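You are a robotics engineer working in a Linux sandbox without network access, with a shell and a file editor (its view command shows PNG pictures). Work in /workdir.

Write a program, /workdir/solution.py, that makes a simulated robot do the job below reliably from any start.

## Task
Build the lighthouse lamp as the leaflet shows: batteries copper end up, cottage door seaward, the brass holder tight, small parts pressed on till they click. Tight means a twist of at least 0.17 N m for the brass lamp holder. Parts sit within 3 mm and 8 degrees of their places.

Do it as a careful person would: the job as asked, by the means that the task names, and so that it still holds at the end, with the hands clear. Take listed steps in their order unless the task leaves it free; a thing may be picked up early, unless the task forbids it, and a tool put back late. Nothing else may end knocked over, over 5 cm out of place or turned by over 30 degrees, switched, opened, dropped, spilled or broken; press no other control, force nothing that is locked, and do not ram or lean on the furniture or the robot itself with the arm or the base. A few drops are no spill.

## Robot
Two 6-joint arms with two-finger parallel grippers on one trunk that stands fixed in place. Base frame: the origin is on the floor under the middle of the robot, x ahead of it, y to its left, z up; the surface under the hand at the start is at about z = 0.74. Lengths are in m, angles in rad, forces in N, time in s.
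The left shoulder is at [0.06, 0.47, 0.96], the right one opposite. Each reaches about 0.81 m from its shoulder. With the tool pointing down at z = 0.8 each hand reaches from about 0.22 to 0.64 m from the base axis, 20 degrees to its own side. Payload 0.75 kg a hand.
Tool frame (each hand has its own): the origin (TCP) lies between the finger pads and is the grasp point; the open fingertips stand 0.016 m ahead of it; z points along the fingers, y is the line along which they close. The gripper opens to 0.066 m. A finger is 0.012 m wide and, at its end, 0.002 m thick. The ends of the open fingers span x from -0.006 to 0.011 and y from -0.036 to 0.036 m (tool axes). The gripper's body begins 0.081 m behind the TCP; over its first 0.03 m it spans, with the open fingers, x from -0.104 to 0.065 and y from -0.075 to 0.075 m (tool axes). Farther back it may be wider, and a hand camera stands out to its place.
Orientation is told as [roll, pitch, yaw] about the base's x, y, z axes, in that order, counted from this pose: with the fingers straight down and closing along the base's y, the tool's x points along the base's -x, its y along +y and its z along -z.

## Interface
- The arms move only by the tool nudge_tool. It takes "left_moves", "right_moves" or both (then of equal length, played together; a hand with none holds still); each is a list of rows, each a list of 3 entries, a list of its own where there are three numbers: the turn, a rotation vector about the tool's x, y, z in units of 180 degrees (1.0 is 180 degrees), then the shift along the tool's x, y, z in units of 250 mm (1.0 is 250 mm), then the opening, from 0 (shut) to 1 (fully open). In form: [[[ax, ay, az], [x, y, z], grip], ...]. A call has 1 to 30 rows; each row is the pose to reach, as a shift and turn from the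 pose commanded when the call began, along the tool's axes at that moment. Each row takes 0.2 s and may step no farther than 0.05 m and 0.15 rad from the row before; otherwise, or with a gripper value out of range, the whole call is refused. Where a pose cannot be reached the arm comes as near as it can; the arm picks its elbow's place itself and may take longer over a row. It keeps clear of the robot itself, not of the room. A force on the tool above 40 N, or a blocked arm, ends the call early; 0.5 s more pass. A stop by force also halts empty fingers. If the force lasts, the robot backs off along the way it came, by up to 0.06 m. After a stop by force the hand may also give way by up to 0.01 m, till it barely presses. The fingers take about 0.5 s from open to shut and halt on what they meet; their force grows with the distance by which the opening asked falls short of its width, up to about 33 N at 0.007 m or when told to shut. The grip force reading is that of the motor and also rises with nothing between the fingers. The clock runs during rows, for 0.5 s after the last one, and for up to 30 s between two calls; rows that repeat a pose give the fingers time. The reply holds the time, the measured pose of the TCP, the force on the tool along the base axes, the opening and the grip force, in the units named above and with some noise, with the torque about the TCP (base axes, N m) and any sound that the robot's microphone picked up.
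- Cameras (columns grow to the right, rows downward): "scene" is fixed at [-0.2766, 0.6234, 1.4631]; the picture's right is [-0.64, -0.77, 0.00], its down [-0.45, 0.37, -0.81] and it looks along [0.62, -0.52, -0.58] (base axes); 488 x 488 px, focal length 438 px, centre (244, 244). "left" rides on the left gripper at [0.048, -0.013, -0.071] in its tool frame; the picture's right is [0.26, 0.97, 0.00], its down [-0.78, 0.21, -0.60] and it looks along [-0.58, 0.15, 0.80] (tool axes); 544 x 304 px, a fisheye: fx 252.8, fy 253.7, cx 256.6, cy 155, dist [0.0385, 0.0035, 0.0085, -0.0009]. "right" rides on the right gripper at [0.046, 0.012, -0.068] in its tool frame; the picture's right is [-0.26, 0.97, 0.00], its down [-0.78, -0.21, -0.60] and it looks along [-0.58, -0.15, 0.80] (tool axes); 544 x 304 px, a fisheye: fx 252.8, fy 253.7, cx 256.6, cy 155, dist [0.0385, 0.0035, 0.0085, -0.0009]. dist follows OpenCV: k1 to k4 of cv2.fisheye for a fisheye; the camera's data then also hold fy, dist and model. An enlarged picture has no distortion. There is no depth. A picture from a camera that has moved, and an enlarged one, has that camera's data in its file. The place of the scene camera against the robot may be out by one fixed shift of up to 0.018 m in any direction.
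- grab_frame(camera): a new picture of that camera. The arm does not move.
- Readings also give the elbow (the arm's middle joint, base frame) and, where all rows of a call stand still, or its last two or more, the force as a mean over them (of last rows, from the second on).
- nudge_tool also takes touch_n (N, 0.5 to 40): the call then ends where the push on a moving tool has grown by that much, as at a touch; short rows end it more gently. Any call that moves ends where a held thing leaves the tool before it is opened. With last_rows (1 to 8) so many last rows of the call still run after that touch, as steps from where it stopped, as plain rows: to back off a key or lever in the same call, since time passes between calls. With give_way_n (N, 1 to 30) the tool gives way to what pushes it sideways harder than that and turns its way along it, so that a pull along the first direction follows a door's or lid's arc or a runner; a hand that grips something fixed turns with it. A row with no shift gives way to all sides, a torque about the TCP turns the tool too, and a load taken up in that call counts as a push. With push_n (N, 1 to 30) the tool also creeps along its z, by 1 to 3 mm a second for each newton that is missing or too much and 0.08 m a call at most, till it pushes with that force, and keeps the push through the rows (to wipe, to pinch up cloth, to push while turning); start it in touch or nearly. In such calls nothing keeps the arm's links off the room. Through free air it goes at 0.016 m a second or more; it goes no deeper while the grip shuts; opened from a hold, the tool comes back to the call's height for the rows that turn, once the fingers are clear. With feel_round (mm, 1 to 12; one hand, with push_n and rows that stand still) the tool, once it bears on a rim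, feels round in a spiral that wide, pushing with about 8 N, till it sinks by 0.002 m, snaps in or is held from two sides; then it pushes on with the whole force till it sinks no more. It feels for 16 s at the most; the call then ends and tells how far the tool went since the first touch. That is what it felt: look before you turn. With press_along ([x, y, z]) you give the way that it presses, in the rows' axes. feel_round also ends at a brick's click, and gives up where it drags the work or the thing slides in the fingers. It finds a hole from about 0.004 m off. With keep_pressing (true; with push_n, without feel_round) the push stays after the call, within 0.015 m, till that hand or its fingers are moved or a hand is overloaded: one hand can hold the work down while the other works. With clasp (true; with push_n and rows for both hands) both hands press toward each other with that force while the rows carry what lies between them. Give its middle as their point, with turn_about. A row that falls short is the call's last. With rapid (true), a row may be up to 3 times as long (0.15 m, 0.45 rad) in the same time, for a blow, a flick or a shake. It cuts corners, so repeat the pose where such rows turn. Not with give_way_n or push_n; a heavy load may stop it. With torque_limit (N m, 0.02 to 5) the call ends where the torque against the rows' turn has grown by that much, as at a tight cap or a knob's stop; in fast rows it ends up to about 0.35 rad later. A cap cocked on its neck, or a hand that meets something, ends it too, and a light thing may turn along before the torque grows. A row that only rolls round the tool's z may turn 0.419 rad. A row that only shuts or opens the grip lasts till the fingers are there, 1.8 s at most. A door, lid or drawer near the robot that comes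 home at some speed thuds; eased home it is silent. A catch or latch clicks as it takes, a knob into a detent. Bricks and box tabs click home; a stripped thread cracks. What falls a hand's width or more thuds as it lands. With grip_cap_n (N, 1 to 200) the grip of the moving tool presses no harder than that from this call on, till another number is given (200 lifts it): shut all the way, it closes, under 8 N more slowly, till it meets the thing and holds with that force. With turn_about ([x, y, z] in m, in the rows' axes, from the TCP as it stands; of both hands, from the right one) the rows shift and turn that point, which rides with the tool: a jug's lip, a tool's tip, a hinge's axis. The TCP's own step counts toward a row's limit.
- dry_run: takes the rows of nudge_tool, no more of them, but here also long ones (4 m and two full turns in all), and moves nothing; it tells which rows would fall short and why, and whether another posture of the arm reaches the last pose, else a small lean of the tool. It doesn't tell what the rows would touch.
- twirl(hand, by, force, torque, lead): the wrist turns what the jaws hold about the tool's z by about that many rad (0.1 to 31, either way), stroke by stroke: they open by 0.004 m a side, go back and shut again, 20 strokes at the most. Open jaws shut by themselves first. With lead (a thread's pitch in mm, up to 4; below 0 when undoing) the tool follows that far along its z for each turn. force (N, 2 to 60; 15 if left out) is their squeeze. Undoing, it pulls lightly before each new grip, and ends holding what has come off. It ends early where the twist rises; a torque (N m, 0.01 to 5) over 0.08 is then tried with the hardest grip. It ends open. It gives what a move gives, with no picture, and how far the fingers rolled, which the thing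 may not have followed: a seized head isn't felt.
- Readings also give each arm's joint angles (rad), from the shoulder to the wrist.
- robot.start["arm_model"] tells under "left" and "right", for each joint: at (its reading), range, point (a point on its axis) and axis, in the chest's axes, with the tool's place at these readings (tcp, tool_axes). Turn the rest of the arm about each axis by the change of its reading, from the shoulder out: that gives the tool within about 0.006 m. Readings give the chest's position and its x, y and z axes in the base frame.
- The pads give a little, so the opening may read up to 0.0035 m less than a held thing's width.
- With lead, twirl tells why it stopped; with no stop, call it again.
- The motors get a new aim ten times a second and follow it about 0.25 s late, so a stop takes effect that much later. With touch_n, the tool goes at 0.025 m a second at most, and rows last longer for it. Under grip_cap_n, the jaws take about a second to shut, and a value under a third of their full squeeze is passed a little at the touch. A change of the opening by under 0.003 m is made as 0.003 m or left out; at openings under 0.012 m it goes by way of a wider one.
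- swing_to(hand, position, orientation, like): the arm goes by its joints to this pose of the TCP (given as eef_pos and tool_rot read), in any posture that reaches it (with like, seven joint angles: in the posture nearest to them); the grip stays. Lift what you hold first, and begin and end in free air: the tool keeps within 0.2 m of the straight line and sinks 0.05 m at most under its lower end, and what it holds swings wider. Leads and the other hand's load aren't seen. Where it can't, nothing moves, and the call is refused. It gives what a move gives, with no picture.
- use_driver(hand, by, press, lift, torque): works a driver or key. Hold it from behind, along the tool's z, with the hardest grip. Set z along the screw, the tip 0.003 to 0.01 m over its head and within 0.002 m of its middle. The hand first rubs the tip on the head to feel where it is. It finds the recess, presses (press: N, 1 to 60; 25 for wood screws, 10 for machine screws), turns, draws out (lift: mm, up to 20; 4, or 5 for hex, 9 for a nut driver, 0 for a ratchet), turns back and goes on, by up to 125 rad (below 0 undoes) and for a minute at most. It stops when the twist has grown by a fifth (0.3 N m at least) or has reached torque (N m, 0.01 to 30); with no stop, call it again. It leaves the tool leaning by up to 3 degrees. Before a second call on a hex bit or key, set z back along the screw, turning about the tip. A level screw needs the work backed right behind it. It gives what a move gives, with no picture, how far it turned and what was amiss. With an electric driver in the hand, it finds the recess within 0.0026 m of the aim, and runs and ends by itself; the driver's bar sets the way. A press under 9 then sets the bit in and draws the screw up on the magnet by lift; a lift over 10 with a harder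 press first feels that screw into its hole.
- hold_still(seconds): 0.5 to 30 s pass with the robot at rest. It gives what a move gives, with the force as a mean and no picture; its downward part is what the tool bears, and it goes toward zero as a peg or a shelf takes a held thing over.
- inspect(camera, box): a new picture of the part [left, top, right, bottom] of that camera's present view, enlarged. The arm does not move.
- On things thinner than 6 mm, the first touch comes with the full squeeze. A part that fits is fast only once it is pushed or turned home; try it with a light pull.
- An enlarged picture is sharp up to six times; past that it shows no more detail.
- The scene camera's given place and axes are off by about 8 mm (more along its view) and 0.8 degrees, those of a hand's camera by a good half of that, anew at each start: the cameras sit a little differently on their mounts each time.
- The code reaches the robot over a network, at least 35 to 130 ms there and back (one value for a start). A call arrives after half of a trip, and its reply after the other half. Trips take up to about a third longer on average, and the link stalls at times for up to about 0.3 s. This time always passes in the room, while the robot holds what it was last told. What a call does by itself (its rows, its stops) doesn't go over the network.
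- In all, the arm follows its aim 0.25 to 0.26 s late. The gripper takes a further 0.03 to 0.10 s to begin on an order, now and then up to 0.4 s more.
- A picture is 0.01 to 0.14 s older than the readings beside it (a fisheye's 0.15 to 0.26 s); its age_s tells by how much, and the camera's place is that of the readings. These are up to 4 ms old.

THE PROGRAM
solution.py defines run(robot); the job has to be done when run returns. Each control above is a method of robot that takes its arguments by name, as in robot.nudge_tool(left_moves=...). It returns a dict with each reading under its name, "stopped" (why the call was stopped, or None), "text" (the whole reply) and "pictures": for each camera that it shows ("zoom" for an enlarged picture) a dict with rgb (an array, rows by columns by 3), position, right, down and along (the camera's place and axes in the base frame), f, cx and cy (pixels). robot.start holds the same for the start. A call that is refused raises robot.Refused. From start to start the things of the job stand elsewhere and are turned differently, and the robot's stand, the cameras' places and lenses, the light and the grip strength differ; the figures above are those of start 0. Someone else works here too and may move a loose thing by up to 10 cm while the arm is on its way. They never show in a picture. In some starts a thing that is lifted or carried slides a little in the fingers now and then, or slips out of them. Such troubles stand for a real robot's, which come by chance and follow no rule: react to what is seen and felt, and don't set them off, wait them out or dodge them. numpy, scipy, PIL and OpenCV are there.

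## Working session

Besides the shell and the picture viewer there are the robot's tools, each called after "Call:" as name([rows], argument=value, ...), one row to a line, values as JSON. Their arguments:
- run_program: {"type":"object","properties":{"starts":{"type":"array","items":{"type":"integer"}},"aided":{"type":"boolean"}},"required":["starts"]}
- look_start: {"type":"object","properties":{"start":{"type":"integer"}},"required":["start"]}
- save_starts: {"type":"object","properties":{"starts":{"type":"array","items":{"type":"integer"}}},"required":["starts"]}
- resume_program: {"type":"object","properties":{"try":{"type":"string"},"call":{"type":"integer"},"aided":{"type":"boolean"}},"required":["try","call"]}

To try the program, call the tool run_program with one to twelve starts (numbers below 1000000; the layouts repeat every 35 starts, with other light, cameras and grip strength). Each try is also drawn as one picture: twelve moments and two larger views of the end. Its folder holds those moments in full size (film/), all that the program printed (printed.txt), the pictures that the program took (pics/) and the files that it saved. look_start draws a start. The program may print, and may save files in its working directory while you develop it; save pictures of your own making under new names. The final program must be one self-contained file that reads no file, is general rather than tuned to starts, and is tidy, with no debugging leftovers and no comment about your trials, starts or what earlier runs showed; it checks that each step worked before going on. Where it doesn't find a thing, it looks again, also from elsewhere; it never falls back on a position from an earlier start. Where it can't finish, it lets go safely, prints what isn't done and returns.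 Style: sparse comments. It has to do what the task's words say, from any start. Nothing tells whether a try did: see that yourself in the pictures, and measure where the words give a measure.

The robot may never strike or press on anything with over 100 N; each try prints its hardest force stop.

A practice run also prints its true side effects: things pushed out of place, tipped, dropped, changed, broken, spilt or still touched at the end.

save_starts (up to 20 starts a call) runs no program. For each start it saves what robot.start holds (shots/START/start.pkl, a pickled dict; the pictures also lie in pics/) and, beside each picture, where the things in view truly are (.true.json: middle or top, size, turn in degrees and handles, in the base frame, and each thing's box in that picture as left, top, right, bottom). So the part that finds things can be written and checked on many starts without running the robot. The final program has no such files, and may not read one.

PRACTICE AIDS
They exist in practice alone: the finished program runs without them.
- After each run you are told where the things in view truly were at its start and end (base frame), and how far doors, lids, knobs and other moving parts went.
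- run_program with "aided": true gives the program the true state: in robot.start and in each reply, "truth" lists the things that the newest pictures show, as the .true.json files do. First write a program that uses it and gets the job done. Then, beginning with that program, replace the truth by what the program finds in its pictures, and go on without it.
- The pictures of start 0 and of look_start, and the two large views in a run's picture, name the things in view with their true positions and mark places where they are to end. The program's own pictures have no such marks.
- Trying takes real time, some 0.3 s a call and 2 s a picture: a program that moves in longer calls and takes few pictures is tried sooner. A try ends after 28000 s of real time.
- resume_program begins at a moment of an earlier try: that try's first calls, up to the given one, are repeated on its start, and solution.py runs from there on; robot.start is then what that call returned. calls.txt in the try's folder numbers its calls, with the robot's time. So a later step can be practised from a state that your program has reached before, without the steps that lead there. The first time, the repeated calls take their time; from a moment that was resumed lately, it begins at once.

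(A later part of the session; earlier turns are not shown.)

```bash
cd /workdir; cat src/j_hands.py src/h_plan.py src/g_room.py
```

```text
# ---------------------------------------------------------------- handling parts

def centred(kind, hold):
    """A hold as it is once the fingers have shut on the part."""
    point = apply(hold, kind.grip)
    R = hold[:3, :3]
    R = (turn_onto(R[:, 1], (0, np.sign(R[1, 1]), 0)) if kind.turns else turn_onto(R[:, 2], R[:, 2] * (1, 0, 1))) @ R
    return pose(point * (1, 0, 1) - R @ kind.grip, R)


class Hands(Room):
    def look_at(self, arm, thing, zoom=1.7):
        view = arm.look(thing.middle, max(zoom * thing.mesh.radius, 0.035))
        view.blockers += [(mesh, T) for mesh, T in self.solids(thing) if norm(T[:3, 3] - thing.middle) < 0.25]
        return view

    def refit(self, view, thing):
        """Puts a loose thing's pose right from a picture; tells whether it was there."""
        view.weigh_colours()
        found = spot_things(view, [thing.kind])
        found += [Thing(thing.kind, thing.T), Thing(thing.kind, slid(view, thing.mesh, thing.T, 0.012)[0])]
        for other in found:
            fit = Fit(view, thing.mesh, other.T, [0.004, 0.004, 0.0012, 0.01, 0.01, 0.15], (4, 3) if other.quality else (24, 12, 6, 3))
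            share, agreement = judge(view, Thing(thing.kind, fit.T))
            other.T, other.quality = fit.T, fit.score * max(agreement, 0) ** 0.5 * (share > 0.5)
        best = max(found, key=lambda other: other.quality - 0.02 * angle(other.T[:3, 2], thing.T[:3, 2]))
        if best.quality < 0.5:
            return False
        thing.T, thing.quality = alike(thing.kind, best.T, thing.T), best.quality
        return True

    def confirm(self, view, thing):
        if not self.refit(view, thing):
            self.loose.remove(thing)
            self.lost = thing.middle
            raise Trouble(f"the {thing.kind.name} is not where it was")

    def seek(self, kind):
        """Looks for a part round where it was last known to be, then all over the table."""
        lost, self.lost = self.lost, None
        for shift in ((0, 0), (-0.05, 0.09), (-0.05, -0.09)) if lost is not None else ():
            view = self.view_of(np.array([*(lost[:2] + shift), TABLE]), 0.27, 1.0)
            view.weigh_colours()
            view.ignore(self.solids())
            for thing in choose([spot_things(view, [other for other in KINDS.values() if other.paint == kind.paint])], self.wanted()):
                if thing.kind is kind and thing.quality > 0.6:
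                    self.loose.append(thing)
                    return
        self.sweeps += 1
        views = [view for arm in self.arms for view in self.sweep(arm, 0.06 * math.sin(2.4 * self.sweeps))]
        for view in views:
            view.weigh_colours()
        self.take_stock(views)
        if not any(thing.kind is kind for thing in self.loose):
            raise Trouble(f"the {kind.name} is not to be found")

    def tell_ends(self, thing):
        """Looks for the cottage's door or the chimney's hole."""
        mark, normal, plain, half_turn = MARKS[thing.kind.name]
        view = self.view_of(thing.middle, 0.17, max(1.7 * thing.mesh.radius, 0.03), thing.T[:3, :3] @ normal)
        self.confirm(view, thing)
        eye = unit(view.T[:3, 3] - thing.middle)
        T = max(thing.T, thing.T @ half_turn, key=lambda T: eye @ T[:3, :3] @ normal)
        if eye @ T[:3, :3] @ normal < 0.3:
            raise Trouble(f"the {thing.kind.name}'s ends are out of sight")
        tones = view.sample(view.tones, view.pixel(apply(T, [mark, plain]))[None])[0, :, 0]
        thing.T, thing.ends_known = T if tones[0] < 0.8 * tones[1] else T @ half_turn, True
        return tones

    def pick(self, arm, thing, tool):
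        kind, was = thing.kind, thing.T
        arm.opening = gape(kind)
        self.travel(arm, arm.inverse(tool @ BACK_OFF), thing)
        self.confirm(self.look_at(arm, thing), thing)
        change = gap(thing.T @ pose(kind.grip), was @ pose(kind.grip))
        if norm(change[:3]) > 0.008 or norm(change[3:]) > 0.2:
            raise Trouble(f"the {kind.name} has moved")
        tool = thing.T @ inv(was) @ tool
        arm.line(tool @ pose([0, 0, -0.014]), 0.012)
        arm.line(tool, 0.005)
        arm.settle(tool, 0.001, 2)
        arm.fingers(kind.width - 0.012)
        if abs(arm.width - kind.width + 0.001) > 0.004:
            arm.fingers(gape(kind))
            arm.line(tool @ BACK_OFF)
            raise Trouble(f"the {kind.name} was missed")
        arm.held, arm.hold = thing, centred(kind, inv(arm.tool) @ thing.T)
        self.loose.remove(thing)
        arm.line(shifted(tool, UP * rise_over(self.heights(), kind, thing.T)), 0.008)
        self.check_hold(arm)

    def check_hold(self, arm):
        """Measures how the part sits in the fingers."""
        thing, kind = arm.held, arm.held.kind
        if arm.width < kind.width - 0.006:
            raise Trouble(f"the {kind.name} has slipped out")
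        thing.T = arm.tool @ centred(kind, arm.hold)
        view, axes = self.look_at(arm, thing, 1.4), arm.tool[:3, :3]

        def fit_from(T):
            return Fit(view, thing.mesh, T, [0.002, 0.0005, 0.002, 0.015, 0.04, 0.015], (14, 7, 4, 3), axes=axes)

        still = Fit(view, thing.mesh, thing.T, [0.0005, 0.0003, 0.0005, 0.01, 0.01, 0.01], (4, 3), axes=axes)
        fit = max(still, fit_from(thing.T), key=lambda other: other.score + 0.02 * (other is still))
        if fit.score < 0.72:
            view.weigh_colours()
            grip = thing.T @ pose(kind.grip)
            starts = [slid(view, thing.mesh, moved(grip, np.r_[0, 0, 0, pitch * axes[:, 1]]) @ pose(-kind.grip), 0.012, axes.T[::2])
                      for pitch in np.linspace(-0.6, 0.6, 13)]
            starts = [T for T, _ in sorted(starts, key=lambda start: -start[1])[:4]]
            starts += [shifted(thing.T, UP * up) for up in (-0.003, 0.003, 0.006)]
            fit = max([fit, *map(fit_from, starts)], key=lambda other: other.score + 0.06 * (other is fit))
        if fit.score > 0.45:
            thing.T, arm.hold = fit.T, inv(view.tool) @ fit.T
        return view, fit

    def tool_for(self, arm, T, near):
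        return alike(arm.held.kind, T, near @ arm.hold) @ inv(arm.hold)

    def bring(self, arm, T):
        """Carries the held part to where it is clear above this pose; gives the tool's pose for setting it down."""
        kind = arm.held.kind
        rise = rise_over(self.heights(), kind, T)
        stop = Stop([arm], self.heights(), kind, T, arm.hold[None], slack(kind), rise, False)
        if not np.isfinite(stop.costs[0, 0]):
            raise Trouble(f"the {kind.name} cannot be set down as it is held")
        self.travel(arm, arm.inverse(shifted(stop.tools[0, 0], UP * rise)))
        self.check_hold(arm)
        return self.tool_for(arm, T, stop.tools[0, 0]), rise

    def let_go(self, arm):
        thing, arm.held = arm.held, None
        thing.T = arm.tool @ arm.hold
        arm.fingers(slack(thing.kind))
        return thing

    def put_down(self, arm, T, settled):
        tool, _ = self.bring(arm, T)
        arm.line(shifted(tool, UP * 0.005), 0.006)
        arm.line(shifted(tool, -UP * 0.001), 0.002, learn=False)
        thing = self.let_go(arm)
        thing.T = settled
        self.loose.append(thing)
        arm.line(shifted(tool, UP * 0.025), 0.008)

    def set_aside(self, arm):
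        kind = arm.held.kind
        stops = halts([arm], self.heights(), kind, kind.tilts, arm.hold[None], self.free_spots(kind))
        best = min(stops, key=lambda stop: stop.costs[0, 0] + 2 * angle(stop.settled.T[:3, 2], UP))
        self.put_down(arm, best.T, best.settled.T)

    def recover(self):
        """Gets both hands empty and into free air."""
        for arm in self.arms:
            arm.sync()
            if arm.held and arm.width < arm.held.kind.width - 0.006:
                self.lost, arm.held = arm.tool[:3, 3], None
            if arm.held:
                arm.line(shifted(arm.tool, UP * rise_over(self.heights(), arm.held.kind, arm.tool @ arm.hold)), 0.008)
                self.set_aside(arm)

    def free_spots(self, kind):
        """Some roomy places on the table, spread over the arms' reach."""
        taken = (self.heights().map > TABLE + 0.002) | ~self.bare
        space = cv2.distanceTransform((~taken).astype(np.uint8), cv2.DIST_L2, 5) * GRID
        spots = []
        for wish in ((0.28, 0), (0.36, -0.1), (0.36, 0.1), (0.36, 0.3), (0.36, -0.3), (0.42, 0.47), (0.42, -0.47)):
            merit = np.minimum(space, 0.075) - 0.3 * np.linalg.norm(FLOOR_PLAN[..., :2] - wish, axis=2) - (space < kind.size[0] + 0.02)
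            spot = FLOOR_PLAN.reshape(-1, 3)[merit.argmax()]
            if all(norm(spot - other) > 0.03 for other in spots):
                spots.append(spot)
        return spots


# ---------------------------------------------------------------- planning grips

BACK_OFF = pose([0, 0, -0.045])
PITCHES = np.radians(np.arange(-180, 180, 7.5))
DEPTHS = (0.006, 0.0095, 0.0125)


def holds_of(kind):
    """The poses that a part may have in the fingers."""
    return np.array([pose([0.004, 0, depth], rot_y(pitch)) @ pose(-kind.grip) @ spin(flip)
                     for pitch in PITCHES for depth in DEPTHS for flip in (0, math.pi)[:1 + (kind.name == "cottage")]])


def spins_of(kind, T):
    """The poses of a part that are as good as T."""
    if kind.turns:
        return T @ spin(np.array([0, math.pi][:1 + (kind.name != "cottage")]))
    if abs(T[2, 2]) > 0.98:
        return T @ spin(np.radians(np.arange(0, 360, 10)))
    return T @ spin(math.atan2(T[2, 1], T[2, 0]) + np.array([0, math.pi]))


def stance_costs(arm, heights, tools, opening, rise=0.025, back_off=True):
    """What it costs to grip or let go at each tool pose, and to come and go; infinite where it cannot be done."""
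    T, costs = tools.reshape(-1, 4, 4), np.full(tools.shape[:-2], np.inf)
    k = np.flatnonzero(T[:, 2, 2] < -0.3)
    q = arm.inverse(np.stack([T[k], T[k] @ BACK_OFF if back_off else T[k], shifted(T[k], UP * rise)]))
    room = arm.room(q).min(0)
    keep = (room > 0.02) & (np.abs(q - q[0]).max((0, 2)) < 0.9)
    k, q, room = k[keep], q[:, keep], room[keep]
    fingers = heights.round_hand(arm, q[0], finger_points(opening))
    keep = fingers > 0.001
    k, q, room, fingers = k[keep], q[:, keep], room[keep], fingers[keep]
    body = heights.round_arm(arm, q[:1 + back_off]).min(0, initial=1)
    lean = np.arccos(np.clip(-T[k, 2, 2], -1, 1))
    cost = (lean / 0.7) ** 2 + 0.1 / (room + 0.05) + ((0.02 - body) / 0.01) ** 2 + 0.0015 / fingers + 0.1 / q[0, :, 4] ** 2
    costs.flat[k] = np.where(body > 0.004, cost, np.inf)
    return costs


def gape(kind):
    return min(kind.width + 0.018, OPEN)


def slack(kind):
    return min(kind.width + 0.009, OPEN)


class Stop:
    """A pose at which a part is picked up or put down, with the best tool pose and its cost for each arm and hold."""

    def __init__(self, arms, heights, kind, T, holds, opening, rise=0.025, back_off=True):
        self.T, tools = T, spins_of(kind, T) @ inv(holds)[:, None]
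        costs = np.array([stance_costs(arm, heights, tools, opening, rise, back_off) for arm in arms])
        self.costs, self.tools = costs.min(2), tools[np.arange(len(holds)), costs.argmin(2)]
        self.settled = self


def rise_over(heights, kind, T):
    """How far above this pose the part is clear of all that lies under it."""
    i = cell(apply(T, np.vstack([kind.mesh.V * (k, k, 1) for k in (0, 0.5, 1)])))
    return max(heights.grown[i[:, 1], i[:, 0], 3].max() - apply(T, kind.mesh.V)[:, 2].min(), 0.01) + 0.014


def view_poses(arm, heights, point, distance, facing=None, short=0.06):
    """Joint angles from which the hand's camera sees the point, with their costs."""
    R = rot_z(np.radians(np.arange(0, 360, 15)))[:, None] @ rot_y(-np.radians(np.arange(-30, 50, 10))) @ DOWN_TOOL
    R = R.reshape(-1, 3, 3)
    sight = R @ unit([-0.42, 0.11 * arm.side, 0.9])
    T = pose(point - sight * distance - R @ arm.mount[:3, 3], R)
    q = arm.inverse(T)
    keep = (arm.room(q) > 0.03) & heights.in_sight(point - sight * distance, np.broadcast_to(point, sight.shape), short)
    q, sight = q[keep], sight[keep]
    keep = np.minimum(heights.round_arm(arm, q), heights.round_hand(arm, q, finger_points(OPEN))) > 0.015
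    q, sight = q[keep], sight[keep]
    odd = (np.arccos(-sight[:, 2]) - 0.5) ** 2
    if facing is not None:
        odd = 4 * np.min([1 + sight @ unit(side * facing + UP * 0.8) for side in (1, -1)], 0)
    return q, 4 * odd + 0.3 * np.linalg.norm((q - arm.joints) * (1, 1, 1, 0.5, 0.5, 0.5), axis=1)


def alike(kind, T, near):
    """The pose that looks like T and is turned most like near."""
    if kind.name == "chimney" and T[:3, 2] @ near[:3, 2] < 0:
        T = T @ MARKS[kind.name][3]
    M = T[:3, :3].T @ near[:3, :3]
    turn = math.atan2(M[1, 0] - M[0, 1], M[0, 0] + M[1, 1])
    return T @ spin(round(turn / math.pi) * math.pi if kind.turns else turn)


def halts(arms, heights, kind, tilts, holds, spots):
    """Ways to put a part down in between. The buoy may be let go at a slant, from which it rocks upright."""
    stops = []
    for spot in spots:
        for tilt in tilts:
            stops += [Stop(arms, heights, kind, kind.resting(spot, tilt, yaw), holds, gape(kind)) for yaw in kind.yaws(tilt)[::2]]
            if tilt == 0 and kind.name == "buoy" and max(tilts) > 1.7:
                upright = stops[-1]
                for yaw in kind.yaws(1)[::2]:
                    stops.append(Stop(arms, heights, kind, kind.resting(spot, 0.45, yaw), holds, gape(kind)))
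                    stops[-1].settled = upright
    return stops


def plan(arms, heights, thing, goal, spots):
    """The first leg of the cheapest way to the goal: the arm, its tool pose, and where to put the part down, if at all."""
    kind, holds = thing.kind, holds_of(thing.kind)
    shallow = 40 * (holds @ [*kind.grip, 1])[:, 2]
    stops = [Stop(arms, heights, kind, thing.T, holds, gape(kind), rise_over(heights, kind, thing.T)),
             Stop(arms, heights, kind, goal, holds, slack(kind), rise_over(heights, kind, goal), False)]
    if not (stops[0].costs + stops[1].costs).min() < 9:
        tilts = [tilt for tilt in kind.tilts if tilt == 0 or abs(tilt - thing.tilt) < 0.15 or tilt < 2.4 < thing.tilt]
        stops += halts(arms, heights, kind, tilts, holds, spots())
    hidden = np.maximum(holds[:, 0, 2] + 0.2, 0) ** 2 * 12
    into = np.array([(stop.costs + shallow + hidden * (1 if stop is stops[1] else 0.3)).ravel() for stop in stops])
    out_of = np.array([(stop.settled.costs + shallow).ravel() for stop in stops])
    legs = np.array([(costs + into).min(1) for costs in out_of]) + 4
    to_go = legs[:, 1]
    for _ in range(3):
        to_go = np.minimum(to_go, (legs + to_go)[:, 2:].min(1, initial=np.inf))
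    to_go[:2] = np.inf, 0
    second = (legs[0] + to_go).argmin()
    if not np.isfinite(legs[0, second] + to_go[second]):
        raise Trouble(f"the {kind.name} cannot be brought to its place")
    k, hold = divmod((out_of[0] + into[second]).argmin(), len(holds))
    return arms[k], stops[0].tools[k, hold], None if second == 1 else stops[second]


# ---------------------------------------------------------------- keeping clear

GRID = 0.002
FLOOR_PLAN = np.dstack([*np.meshgrid(np.arange(500) * GRID, np.arange(900) * GRID - 0.9), np.full((900, 500), TABLE)])


def cell(P):
    return np.clip(((P[..., :2] - FLOOR_PLAN[0, 0, :2]) / GRID).round().astype(np.int32), 0, (499, 899))


def disc(radius):
    return cv2.getStructuringElement(cv2.MORPH_ELLIPSE, (2 * radius + 1,) * 2)


def shell(*spans, step=12):
    """Points on the faces of a box given in mm."""
    P = np.stack(np.meshgrid(*(np.linspace(a, b, math.ceil((b - a) / step) + 1) for a, b in spans)), -1).reshape(-1, 3)
    return P[((P == P.min(0)) | (P == P.max(0))).any(1)] * MM


def body_points(side):
    return np.vstack([shell((-36, 28), (-84, 84), (-100, -68)), shell((-120, -36), (-20, 20), (-136, -93)),
                      shell((35, 67), sorted((0, -25 * side)), (-90, -68)), shell((-36, 36), (-36, 36), (-235, -110), step=18)])


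def finger_points(width):
    z = np.array([16.1, 11, 5, -3, -13, -25, -36, -47, -58])
    x0, x1, y0, y1 = (np.interp(z, (-47, -25, 16.1), v) for v in ((-27, -15.8, -1), (27, 16.8, 8.9), (6, 4, 0), (29, 20.4, 1.6)))
    return np.vstack([np.c_[x0 + a * (x1 - x0), side * (width / MM / 2 + y), z]
                      for side in (1, -1) for a in (0, 0.33, 0.67, 1) for y in (y0, (y0 + y1) / 2, y1)]) * MM


class Heights:
    """The room as a height for each spot of the table, also grown sideways in steps."""

    def __init__(self, ground, things=()):
        self.map = ground.astype(np.float32)
        for mesh, T in things:
            faces, layer = apply(T, mesh.V)[mesh.F[mesh.N @ T[2, :3] > -0.2]], np.zeros_like(self.map)
            tops = faces[..., 2].max(1)
            for corners, top in zip(cell(faces[np.argsort(tops)]), np.sort(tops)):
                cv2.fillConvexPoly(layer, corners, top)
            np.maximum(self.map, layer, out=self.map)
        self.grown = np.dstack([self.map, *(cv2.dilate(self.map, disc(r)) for r in (1, 3, 6, 10))])

    def clearance(self, T, points):
        """About how far the points, in each of the poses, stay from everything; 0.02 at most."""
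        P = points.astype(np.float32) @ np.swapaxes(T[..., :3, :3], -1, -2).astype(np.float32) + T[..., None, :3, 3].astype(np.float32)
        i = cell(P)
        above = np.maximum(P[..., 2:] - self.grown[i[..., 1], i[..., 0]], np.float32([-9, 0.0015, 0.003, 0.007, 0.013]))
        return np.minimum(above.min((-1, -2)), 0.02)

    def round_hand(self, arm, q, points):
        return np.minimum(self.clearance(arm.forward(q), points), arm.off_body(q, points) + 0.002)

    def round_arm(self, arm, q):
        elbow, wrist, _ = arm.links(q)
        forearm = pose(wrist[..., None, :] + (elbow - wrist)[..., None, :] * np.linspace(0.1, 0.7, 5)[:, None])
        return np.minimum(self.round_hand(arm, q, body_points(arm.side)),
                          self.clearance(forearm, shell((-35, 35), (-35, 35), (-40, -39), step=24)).min(-1))

    def in_sight(self, eye, point, short=0.04):
        """Whether nothing stands between the eyes and the point, but for its nearest surroundings."""
        way = eye - point
        length = np.linalg.norm(way, axis=-1)[..., None, None]
        P = point[..., None, :] + way[..., None, :] / length * (short + (length - short) * np.linspace(0, 1, 40)[:, None])
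        i = cell(P)
        return (P[..., 2] > self.grown[i[..., 1], i[..., 0], 2]).all(-1)

    def route(self, arm, goal, load):
        """Joint angles that lead to the goal with the arm and the load's points in the clear, or None."""
        def margin(q):
            return np.minimum(self.round_arm(arm, q), self.round_hand(arm, q, load))

        def stops(q):
            T = arm.forward(q)
            inward = unit((arm.shoulder - T[:3, 3]) * (1, 1, 0))
            raised = [arm.inverse(shifted(T, UP * up + inward * back)) for up in (0.03, 0.07, 0.12, 0.18, 0.25) for back in (0, 0.08)]
            raised += [q - (0, turn, fold, 0, 0, 0) for turn in (0.15, 0.3, 0.5, 0.7) for fold in (0, -0.5 * turn, -turn)]
            least = min(margin(q) - 0.001, 0.012)
            return [q] + [p for p in raised if arm.room(p) > min(arm.room(q), 0) - 0.01 and np.abs(p - q).max() < 1.2
                          and margin(p) > 0.012 and margin(np.linspace(q, p, 14)).min() > least]

        def length(ends):
            return sum(norm((b - a) * (1, 1, 1, 0.4, 0.5, 0.2)) for a, b in zip(ends, ends[1:]))

        def free(a, b):
            count = 3 * len(arm.swing(a, b)) + 1
            near = np.linspace(0, count / 12, count)
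            least = np.minimum(0.012, np.minimum(margin(a) + 0.012 * (near > 1), margin(b) + 0.012 * (near[::-1] > 1)) - 0.001)
            return (margin(np.linspace(a, b, count)) > least).all()

        start = arm.joints
        if free(start, goal):
            return arm.swing(start, goal)
        ways = [[start, a, b, goal] for a in stops(start) for b in stops(goal)]
        ways = sorted(ways, key=length)[:150] + sorted(([start, a, arm.tucked(a), arm.tucked(b), b, goal] for _, a, b, _ in ways), key=length)[:80]
        for ends in ways:
            if all(free(a, b) for a, b in zip(ends[1:-2], ends[2:-1])):
                return np.vstack([arm.swing(a, b) for a, b in zip(ends, ends[1:]) if norm(a - b) > 0])
        return None
```

```bash
cd /workdir; cat src/i_survey.py src/f_see.py tools/main.py tools/live.py tools/hooks.py
```

```text
# ---------------------------------------------------------------- getting to know the table

SWEEP = ((0.24, 0), (0.32, 0), (0.40, 0), (0.44, 0.15), (0.46, 0.35), (0.47, 0.52))


def fit_mount(arm, views):
    """Finds the camera's place on the hand from the fingers, which are what stays dark in all pictures."""
    clean = np.sort(np.stack([view.rgb for view in views]), 0)[-3]
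    grey = cv2.GaussianBlur(clean.mean(2), (0, 0), 1.5)
    outline = np.dstack([(grey > 0.5 * np.percentile(grey, 80)) * 150 + 20] * 3).astype(np.uint8)
    lens, T = dict(f=views[0].f, cx=views[0].c[0] + 0.5, cy=views[0].c[1] + 0.5), np.eye(4)
    for rgb, reaches in ((outline, (60, 40, 20, 10, 5)), (clean, (5, 3, 3))):
        T = Fit(View(dict(lens, rgb=rgb), arm.told_mount), finger_mesh(views[0].width), np.eye(4), [0.005] * 3 + [0.012] * 3, reaches, T).T
    arm.mount = inv(T) @ arm.told_mount
    arm.wood = np.median(np.concatenate([view.rgb[:150].reshape(-1, 3)[::7] for view in views]), 0)


def spot_base(view):
    """The base's rough pose by its land and sea, with the evidence for it."""
    P = FLOOR_PLAN[::2, ::2] + UP * 0.022
    u = view.pixel(P)
    seen = view.sample(np.dstack([view.evidence["land"], view.evidence["sea"]]), u)
    seen = np.maximum(seen, 0) * view.inside(u)[..., None]
    grid, best = np.dstack(np.meshgrid(*[np.arange(-35, 36) * 2 * GRID] * 2)), (0, None)
    if seen.sum((0, 1)).min() > 60:
        for yaw in np.radians(np.arange(0, 360, 7.5)):
            x, y = np.moveaxis(grid @ rot_z(yaw)[:2, :2] / MM, -1, 0)
            slab = (np.abs(x) < 67) & (np.abs(y) < 104)
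            land = slab & (x > -22) & (np.hypot(x - ROD[0], y - ROD[1]) > 35) & ((np.abs(x - CELLS[0]) > 20) | (np.abs(y - CELLS[1]) > 34))
            match = cv2.matchTemplate(seen, np.dstack([land, slab & (x < -28)]).astype(np.float32) * 2 - 0.5, cv2.TM_CCORR)
            i, j = np.unravel_index(match.argmax(), match.shape)
            if match[i, j] > best[0]:
                best = (match[i, j], pose([*P[i + 35, j + 35, :2], TABLE], rot_z(yaw)))
    return best


def fit_base(view):
    evidence, T = spot_base(view)
    if evidence > 400:
        fit = Fit(view, BASE, T, [0.02] * 3 + [0.06] * 3, (24, 16, 10, 6, 3, 3))
        if fit.score > 0.7 and fit.count > 120:
            return fit
    return None


def calibrate(arms, sightings):
    """Finds the joints' offsets, the cameras' places and the base's pose from the base as seen in many postures."""
    def misfit(x):
        base, out = pose([x[0], x[1], TABLE], rot_z(x[2])), []
        for arm, (offsets, step) in zip(arms, x[3:].reshape(2, 2, 6)):
            out += [offsets / 0.05, step / ([0.0005] * 3 + [0.003] * 3)]
            out += [gap(arm.forward(view.read + offsets) @ moved(arm.mount, step) @ seen, base) / ([0.0003] * 3 + [0.0015] * 3) * weight
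                    for view, seen, weight in sightings if view.arm is arm]
        return np.concatenate(out)

    rough = sightings[-1][0].T @ sightings[-1][1]
    x = least_squares(misfit, np.r_[rough[:2, 3], yaw_of(rough), np.zeros(24)], loss="soft_l1", f_scale=2).x
    for arm, (offsets, step) in zip(arms, x[3:].reshape(2, 2, 6)):
        arm.offsets, arm.mount = offsets, moved(arm.mount, step)
    return pose([x[0], x[1], TABLE], rot_z(x[2]))


def from_above(views, images):
    """The mean of one image for each picture, laid on the table, and how many pictures show each spot."""
    total, count = np.zeros((2, *FLOOR_PLAN.shape[:2]))
    for view, image in zip(views, images):
        u = view.pixel(FLOOR_PLAN)
        seen = view.inside(u) & (view.sample(view.free, u) > 0)
        total, count = total + seen * view.sample(image.astype(np.float32), u), count + seen
    return total / np.maximum(count, 1), count


def find_leaflet(views):
    """The leaflet's pose from the foot of the largest white patch."""
    white = from_above(views, [view.evidence["white"] > 0.3 for view in views])[0] > 0.6
    white &= on_table(FLOOR_PLAN) & (FLOOR_PLAN[..., 0] > 0.45) & (np.abs(FLOOR_PLAN[..., 1]) < 0.55)
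    _, labels, stats, _ = cv2.connectedComponentsWithStats(cv2.morphologyEx(white.astype(np.uint8), cv2.MORPH_CLOSE, disc(3)))
    if stats[1:, 4].max(initial=0) < 4000:
        return None
    patch = labels == 1 + stats[1:, 4].argmax()
    rows = np.flatnonzero(patch.any(1))
    x, y = FLOOR_PLAN[rows, patch[rows].argmax(1), :2].T
    slope, foot = theilslopes(x, y, method="joint")[:2]
    near = x < foot + slope * y + 0.03
    middle = (y[near].min() + y[near].max()) / 2
    return pose([foot + slope * middle, middle, TABLE], rot_z(-math.atan(slope)))


class Room:
    """What is known of the table, and the arms' ways about it."""

    def __init__(self, robot):
        self.sounds = []
        self.arms = [Arm(robot, hand, self.sounds) for hand in ("left", "right")]
        self.base, self.fixed, self.loose, self.built, self.sweeps = None, [], [], {}, 0
        self.ground = np.where(FLOOR_PLAN[..., 0] < 0.68, TABLE + 0.165, TABLE + 0.3)
        self.bare = self.cached = self.lost = None

    def solids(self, skip=None):
        return [*self.fixed, *([] if self.base is None else [(BASE, self.base)]),
                *((thing.mesh, thing.T) for thing in [*self.loose, *self.built.values()] if thing is not skip)]

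    def heights(self, skip=None):
        solids = self.solids(skip)
        key = b"".join(T.tobytes() for _, T in solids), id(self.ground)
        if not self.cached or self.cached[0] != key:
            self.cached = key, Heights(self.ground, solids)
        return self.cached[1]

    def wanted(self):
        """How many of each kind are still to be found on the table."""
        return {kind: kind.count - sum(seat.kind is kind for seat in self.built) for kind in KINDS.values()}

    def travel(self, arm, goal, skip=None):
        for other in self.arms:
            if other is not arm:
                self.park(other)
        self.move(arm, goal, skip)

    def move(self, arm, goal, skip=None):
        load = finger_points(max(arm.width, arm.opening))
        if arm.held:
            load = np.vstack([load, apply(arm.hold, arm.held.mesh.V)])
        arm.sync()
        path = self.heights(skip).route(arm, goal, load)
        if path is None:
            raise Trouble(f"the {arm.hand} arm has no free way")
        arm.follow(path)

    def park(self, arm):
        rest = pose([0.25, 0.6 * arm.side, 1.05], DOWN_TOOL)
        if norm(arm.tool[:3, 3] - rest[:3, 3]) > 0.05:
            self.move(arm, arm.inverse(rest))

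    def view_of(self, point, distance, radius, facing=None):
        """Takes the handiest free camera to where it sees the point."""
        options = [(cost + (arm.tool[1, 3] * arm.side > 0.55), k, q) for k, arm in enumerate(self.arms) if not arm.held
                   for scale in (1, 1.4) for q, cost in zip(*view_poses(arm, self.heights(), point, distance * scale, facing))
                   for cost in [cost + 2 * scale]]
        if not options:
            raise Trouble("no camera can get a view")
        _, k, q = min(options, key=lambda option: option[0])
        self.travel(self.arms[k], q)
        return self.arms[k].look(point, radius)

    def sweep(self, arm, shift=0.0):
        """Pictures of the arm's half of the table."""
        views = []
        for y, rows in ((0.46, SWEEP), (0.15, SWEEP[::-1])):
            for x, lean in rows:
                R = rot_y(-lean) @ rot_z(-0.26 * arm.side) @ DOWN_TOOL
                q = arm.inverse(pose([x + shift / 3, (y + shift) * arm.side, 1.04], R))
                if arm.room(q) > 0 and self.heights().round_arm(arm, q) > 0.015:
                    self.travel(arm, q)
                    views.append(arm.look())
        return views

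    def survey(self):
        views, sightings = [], []
        for arm in self.arms:
            arm.sync()
        for arm in self.arms:
            views += self.sweep(arm)
            fit_mount(arm, [view for view in views if view.arm is arm])
        for view in views:
            view.arm.aim(view).weigh_colours()
            fit = fit_base(view)
            if fit:
                sightings.append((view, inv(view.T) @ fit.T, 0.5))
        if not sightings:
            raise Trouble("the base is not to be seen")
        middle = np.median([(view.T @ seen)[:3, 3] for view, seen, _ in sightings], 0) + UP * 0.03
        for arm in self.arms[::-1]:
            for q in self.varied_postures(arm, middle):
                self.travel(arm, q)
                view = arm.look(middle, 0.16)
                view.weigh_colours()
                fit = fit_base(view)
                if fit:
                    sightings.append((view, inv(view.T) @ fit.T, 1.0))
        self.base = calibrate(self.arms, sightings)
        self.take_stock([view.arm.aim(view) for view in views])

    def varied_postures(self, arm, point, count=7):
        options = np.vstack([view_poses(arm, self.heights(), point, distance, short=distance)[0] for distance in (0.27, 0.33)])
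        chosen = [options[np.linalg.norm(options - arm.joints, axis=1).argmin()]]
        while len(chosen) < count:
            apart = np.linalg.norm((options[:, None] - chosen) * (2, 1.5, 1, 1, 1.5, 0.7), axis=2).min(1)
            chosen.append(options[apart.argmax()])
        return sorted(chosen, key=lambda q: q[3] + q[5])

    def take_stock(self, views):
        leaflet = find_leaflet(views)
        self.fixed = [] if leaflet is None else [(LEAFLET, leaflet)]
        sightings, self.loose = [], []
        for view in views:
            view.ignore(self.solids())
            sightings.append(spot_things(view, KINDS.values()))
        things = choose(sightings, self.wanted())
        self.fixed += [(thing.mesh, thing.T) for thing in things if thing.kind.name == "rack"]
        self.loose = [thing for thing in things if thing.kind.name != "rack"]
        for view in views:
            view.ignore(self.solids(), 7)
        bare, count = from_above(views, [view.bare for view in views])
        self.bare = ((bare > 0.5) | (count == 0)) & (cv2.morphologyEx((bare > 0.5).astype(np.uint8), cv2.MORPH_CLOSE, disc(30)) > 0)
        clutter = cv2.morphologyEx(((bare < 0.2) & (count > 0) & (FLOOR_PLAN[..., 0] > 0.3)).astype(np.uint8), cv2.MORPH_OPEN, disc(5))
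        self.ground = TABLE + np.maximum(0.03 * clutter, 0.025 * (FLOOR_PLAN[..., 0] < 0.17))


# ---------------------------------------------------------------- finding things

def on_table(P):
    return (P[..., 0] > 0.15) & (P[..., 0] < 0.86) & (np.abs(P[..., 1]) < 0.78)


def judge(view, thing):
    """The share of the thing that is in view, and how well the colours there agree."""
    u, paint, _ = view.render(thing.mesh, thing.T)
    if not len(u):
        return 0.0, 0.0
    seen = cv2.remap(view.free, u[None].astype(np.float32), None, cv2.INTER_NEAREST)[0] > 0
    return seen.mean(), view.support(u, paint)[0] / max((seen & (paint != "any")).sum(), 1)


def guesses(view, kind, centre, area):
    """The resting poses of a kind that best cover a patch of its paint, with the evidence for each."""
    found, spot = [], view.on_level(centre, TABLE + kind.mesh.middle[2])
    for tilt in kind.tilts:
        for yaw in kind.yaws(tilt):
            T = kind.resting(spot, tilt, yaw)
            u, paint, each = view.render(kind.mesh, T, 60 if kind.name == "rack" else 16)
            u, paint = u[paint != "any"], paint[paint != "any"]
            if not 0.3 < len(u) * each / area < 12:
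                break
            reach = 0.3 * np.ptp(u, axis=0).max() + 2
            shifts = centre - u.mean(0) + np.mgrid[-1:1:13j, -1:1:13j].reshape(2, -1).T * reach
            if kind.name == "rack":
                shifts = centre - u
            score = view.support(u + shifts[:, None], paint) * each
            middle = apply(T, kind.mesh.middle)
            found.append((score.max(), kind.resting(view.on_level(view.pixel(middle) + shifts[score.argmax()], middle[2]), tilt, yaw)))
    return sorted(found, key=lambda item: -item[0])


def slid(view, mesh, T, reach, plane=np.eye(3)[:2]):
    """The pose, slid in a plane to where the mesh's paints fit best, and the evidence for it there."""
    u, paint, each = view.render(mesh, T)
    if not len(u):
        return T, 0.0
    middle, shifts = apply(T, mesh.middle), np.mgrid[-1:1:21j, -1:1:21j].reshape(2, -1).T @ plane * reach
    score = view.support(u + (view.pixel(middle + shifts) - view.pixel(middle))[:, None], paint)
    return shifted(T, shifts[score >= score.max() - 0.02 * len(u)].mean(0)), score.max() * each


def spot_things(view, kinds, within=None):
    """Everything in a picture that looks like one of these kinds."""
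    found = []
    for paint in {kind.paint for kind in kinds}:
        evidence = np.maximum(view.evidence[paint], view.evidence[{"navy": "blue", "brass": "yellow"}.get(paint, paint)])
        patches = cv2.morphologyEx((evidence > 0.6).astype(np.uint8), cv2.MORPH_CLOSE, np.ones((3, 3)))
        _, _, stats, centres = cv2.connectedComponentsWithStats(patches)
        for area, centre in zip(stats[1:, 4], centres[1:]):
            spot = view.on_level(centre, TABLE + 0.015)
            true_area = area * (apply(inv(view.T), spot)[2] / view.f / MM) ** 2
            if not on_table(spot) or not 40 < true_area < 9000 or area < 25 or (within and norm(spot - within[0]) > within[1]):
                continue
            tries = [(score, kind, T) for kind in kinds if kind.paint == paint for score, T in guesses(view, kind, centre, area)[:2]]
            most = max([item[0] for item in tries] + [0.4 * area])
            for score, kind, T in tries:
                if score > 0.7 * most:
                    reach = np.clip(0.003 * view.f / norm(spot - view.T[:3, 3]), 5, 14)
                    fit = Fit(view, kind.mesh, T, [0.005, 0.005, 0.0012, 0.01, 0.01, 0.2], (reach, 0.6 * reach, 3), count=150)
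                    thing = Thing(kind, fit.T)
                    share, agreement = judge(view, thing)
                    thing.quality = fit.score * max(agreement, 0) ** 0.5 * min(1, score / most) * np.interp(share, (0.45, 0.6, 0.9), (0, 0.8, 1))
                    if thing.quality > 0.4:
                        found.append(thing)
    return found


def choose(sightings, counts):
    """The things that the sightings, a list for each picture, best agree on."""
    flat = [thing for things in sightings for thing in things]

    def votes(thing):
        return sum(max([other.quality ** 6 for other in things if other.kind is thing.kind and norm(other.middle - thing.middle) < 0.016]
                       + [0]) for things in sightings) + 0.5 * thing.quality ** 6

    chosen = []
    for thing in sorted(flat, key=votes, reverse=True):
        if sum(other.kind is thing.kind for other in chosen) < counts[thing.kind] and all(
                norm((other.middle - thing.middle)[:2]) > 0.8 * (other.kind.size[1] + thing.kind.size[1]) + 0.004 for other in chosen):
            chosen.append(thing)
    return chosen


import sys; sys.path.insert(0,'/workdir/tools')
from live import *
import traceback
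def run(robot):
    REC[0]=rb=Rec(robot); t=time.time()
    try:
        if robot.start['time']>1: job=restore(robot.start)
        else:
            job=Builder(rb); job.survey()
            log('base',mm(job.base[:2,3]),yaw_of(job.base),[mm(a.offsets) for a in job.arms],time.time()-t)
            log(' '.join(f"{th.kind.name}:{th.quality:.2f}" for th in job.loose),[(MESHES[id(m)],mm(T[:2,3],0),round(yaw_of(T),2)) for m,T in job.fixed])
            cv2.imwrite('map.png',np.dstack([np.clip((job.heights().map-TABLE)*3000,0,255)]*2+[job.bare*90]).astype(np.uint8).transpose(1,0,2)[::-1,::-1])
            checkpoint(job)
        for seat in SEATS[:14]:
            if seat not in job.built:
                if not job.fill(seat): break
                checkpoint(job)
    except Exception: log(traceback.format_exc()[-900:])
"""sources as one namespace + logging, for experiments"""
import glob, pickle, sys, time, os, types, functools
for _f in sorted(glob.glob('/workdir/src/*.py')): exec(compile(open(_f).read(),_f,'exec'))
np.set_printoptions(suppress=True,precision=4,linewidth=200)
class Rec:
    """passes calls on and counts them"""
    def __init__(s,robot): s.r=robot; s.start=robot.start; s.Refused=robot.Refused; s.n=0; s.last=robot.start
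    def __getattr__(s,n):
        if n.startswith('__'): raise AttributeError(n)
        def f(**k):
            s.n+=1; r=getattr(s.r,n)(**k)
            if 'time' in r:
                s.last=r
                extra=[l for l in r['text'].split('\n') if not l.startswith(('time','left_','right_','chest','left joints','right joints')) and 'joints allow' not in l and not l.startswith('stops so far')]
                extra=[l for l in extra if 'stops so far' not in l]
                if extra or r['stopped']: log('   REPLY',n,r['stopped'],' | '.join(extra)[:400])
            return r
        return f
REC=[None]; LOG=[None]
def log(*a):
    if LOG[0] is None: LOG[0]=open('log.txt','w',buffering=1)
    print(REC[0].n if REC[0] else 0,*a,file=LOG[0])
def pack(v,**k):
    return dict(png=cv2.imencode('.png',v.rgb)[1],f=v.f,c=v.c,hand=v.arm.hand,width=v.width,read=v.read,T=v.T,**k)
def mm(v,n=1): return np.round(np.asarray(v)*1e3,n).tolist()
MESHES={id(k.mesh):k.name for k in KINDS.values()}; MESHES[id(BASE)]='BASE'; MESHES[id(LEAFLET)]='LEAFLET'
class Saver(pickle.Pickler):
    def persistent_id(s,o):
        if isinstance(o,Rec): return ('robot',)
        if isinstance(o,Kind): return ('kind',o.name)
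        if isinstance(o,Seat): return ('seat',SEATS.index(o))
        if isinstance(o,Mesh) and id(o) in MESHES: return ('mesh',MESHES[id(o)])
        if isinstance(o,(Heights,View)): return ('none',)
class Loader(pickle.Unpickler):
    def find_class(s,m,n): return globals()[n] if m=='live' else super().find_class(m,n)
    def persistent_load(s,p):
        return {'robot':lambda:REC[0],'kind':lambda:KINDS[p[1]],'seat':lambda:SEATS[p[1]],'none':lambda:None,'mesh':lambda:KINDS[p[1]].mesh if p[1] in KINDS else globals()[p[1]]}[p[0]]()
def checkpoint(job,label=''):
    r=job.arms[0].call('hold_still',seconds=.5); os.makedirs('ck',exist_ok=True); c,job.cached=job.cached,None
    with open(f"ck/{r['time']:.1f}_{r['left_eef_pos'][0]:.3f}_{r['right_eef_pos'][0]:.3f}.pkl",'wb') as f: Saver(f).dump((job,REC[0].n))
    job.cached=c; log('CHECKPOINT',len(job.built),label,'t',r['time'])
def restore(start):
    fs=glob.glob('/workdir/runs/*/ck/*.pkl')
    def d(f):
        t,a,b=map(float,os.path.basename(f)[:-4].split('_')); return (round(abs(t-start['time'])/2+abs(a-start['left_eef_pos'][0])*300+abs(b-start['right_eef_pos'][0])*300,1),-os.path.getmtime(f))
    f=min(fs,key=d); job,n=Loader(open(f,'rb')).load(); REC[0].n=n; job.__dict__.setdefault('lost',None); job.__dict__.setdefault('sweeps',0); job.sounds=job.arms[1].sounds=job.arms[0].sounds; log('RESTORED',f,d(f)[0]); return job
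def keep(view,tag,things=(),**k):
    os.makedirs('views',exist_ok=True)
    pickle.dump(pack(view,tag=tag,tool=view.tool,things=[(MESHES[id(m)],T) for m,T in things],blockers=[(MESHES[id(m)],T) for m,T in view.blockers if id(m) in MESHES],wood=view.arm.wood,**k),open(f"views/{REC[0].n:04d}_{tag.replace(' ','')}.pkl",'wb'))
def watch(cls,name,after=None,before=None):
    f=getattr(cls,name)
    @functools.wraps(f)
    def g(*a,**k):
        pre=before(*a,**k) if before else None
        try: r=f(*a,**k)
        except Trouble as e: log('  TROUBLE in',name,':',e); raise
        if after: after(r,pre,*a,**k)
        return r
    setattr(cls,name,g)
if os.path.exists('/workdir/tools/hooks.py'): exec(compile(open('/workdir/tools/hooks.py').read(),'hooks.py','exec'))
def _dev(A,B,R=np.eye(3)):
    g=gap(A,B); return f"{mm(R.T@g[:3])} {np.degrees(R.T@g[3:]).round(1).tolist()}"
def _lean(T): return round(math.degrees(math.atan2(-T[2,0],-T[2,2])))
_plan=plan
def plan(arms,heights,thing,*a,**k):
    t=time.time(); r=_plan(arms,heights,thing,*a,**k)
    log('PLAN',thing.kind.name,mm(thing.middle,0),round(math.degrees(thing.tilt)),r[0].hand,'lean',_lean(r[1]),'halt',None if r[2] is None else (mm(r[2].T[:2,3],0),round(math.degrees(angle(r[2].T[:3,2],UP)))),f'{time.time()-t:.1f}s'); return r
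def _refit(r,pre,s,v,th): log('  refit',th.kind.name,r,round(th.quality,2),_dev(th.T,pre)); keep(v,'refit '+th.kind.name,[(th.mesh,th.T)])
watch(Hands,'refit',_refit,lambda s,v,th:th.T)
def _hold(r,pre,s,a):
    v,f=r; log('  hold',round(f.score,2),f.count,'w',mm(a.width),_dev(a.hold@pose(a.held.kind.grip),pre@pose(a.held.kind.grip)),'at',mm(apply(a.hold,a.held.kind.grip)),'lean',_lean(v.tool)); keep(v,'hold '+a.held.kind.name,[(a.held.mesh,f.T)],prior=v.tool@pre,base=s.base)
watch(Hands,'check_hold',_hold,lambda s,a:a.hold)
def _line(r,pre,a,T,*x,**k):
    if a.held: log('    line z',mm(T[2,3]-TABLE),'err',_dev(a.tool@a.hold,T@a.hold),a.force.round().tolist())
watch(Arm,'line',_line)
watch(Arm,'press',lambda r,pre,a,T,f,*x,**k:log('    press',f,*x,'z',mm(T[2,3]-TABLE),'err',_dev(a.tool,T),a.force.round().tolist(),'w',mm(a.width)))
def _ins(r,pre,s,a,seat):
    v,f=r; th=s.built[seat]; log('  SEATED',seat.kind.name,round(f.score,2),_dev(f.T,alike(th.kind,s.base@seat.T,f.T)),a.sounds); keep(v,'seated '+th.kind.name,[(th.mesh,f.T)],base=s.base)
watch(Builder,'leave',lambda r,pre,s,a,seat,rise:_ins(r,pre,s,a,seat))
def _track(r,pre,s,v,*a): log('  base',round(r.score,2),r.count,_dev(r.T,pre)); a[0]>.002 and keep(v,'site',[(BASE,s.base)]+[(t.mesh,t.T) for t in s.built.values()],base=s.base)
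watch(Builder,'track_base',_track,lambda s,*a:s.base)
watch(Builder,'enter',lambda r,pre,s,a,seat,tool,k:log('  ENTER',k,r,_dev(a.tool@a.hold,tool@a.hold),a.force.round().tolist()))
watch(Builder,'push_home',lambda r,pre,s,a,seat,tool:log('  HOME',r,mm(a.held.T[2,3]-s.goal(seat)[2,3]),a.sounds))
watch(Arm,'sink',lambda r,pre,a,T,rad:log('    sink z',mm(T[2,3]-TABLE),'err',_dev(a.tool@a.hold,T@a.hold),a.force.round().tolist()))
watch(Hands,'seek',lambda r,pre,s,k:log('  SOUGHT',k.name,[(mm(t.middle,0),round(math.degrees(t.tilt)),round(t.quality,2)) for t in s.loose if t.kind is k]))
def print(*a,file=None,_p=print):
    if file: return _p(*a,file=file)
    _p(*a); log('PRINT',*a)
watch(Hands,'tell_ends',lambda r,pre,s,th:log('  ends',r))
def _stock(s,views):
    for k,v in enumerate(views): keep(v,f'survey{k:02d}',base=s.base)
watch(Room,'take_stock',before=_stock)
def _send(r,pre,a,*x,**k):
    with open('moves.pkl','ab') as f: pickle.dump((REC[0].n,a.hand,a.inverse(a.command),a.joints-a.offsets,pre,a.way.copy(),bool(a.held),a.force),f)
watch(Arm,'send',_send,lambda a,*x,**k:a.joints-a.offsets)

watch(Builder,'stance_over',lambda r,pre,s,th,*a:log('  OVER',r[0].hand,r[1][2,:3].round(2)))
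```

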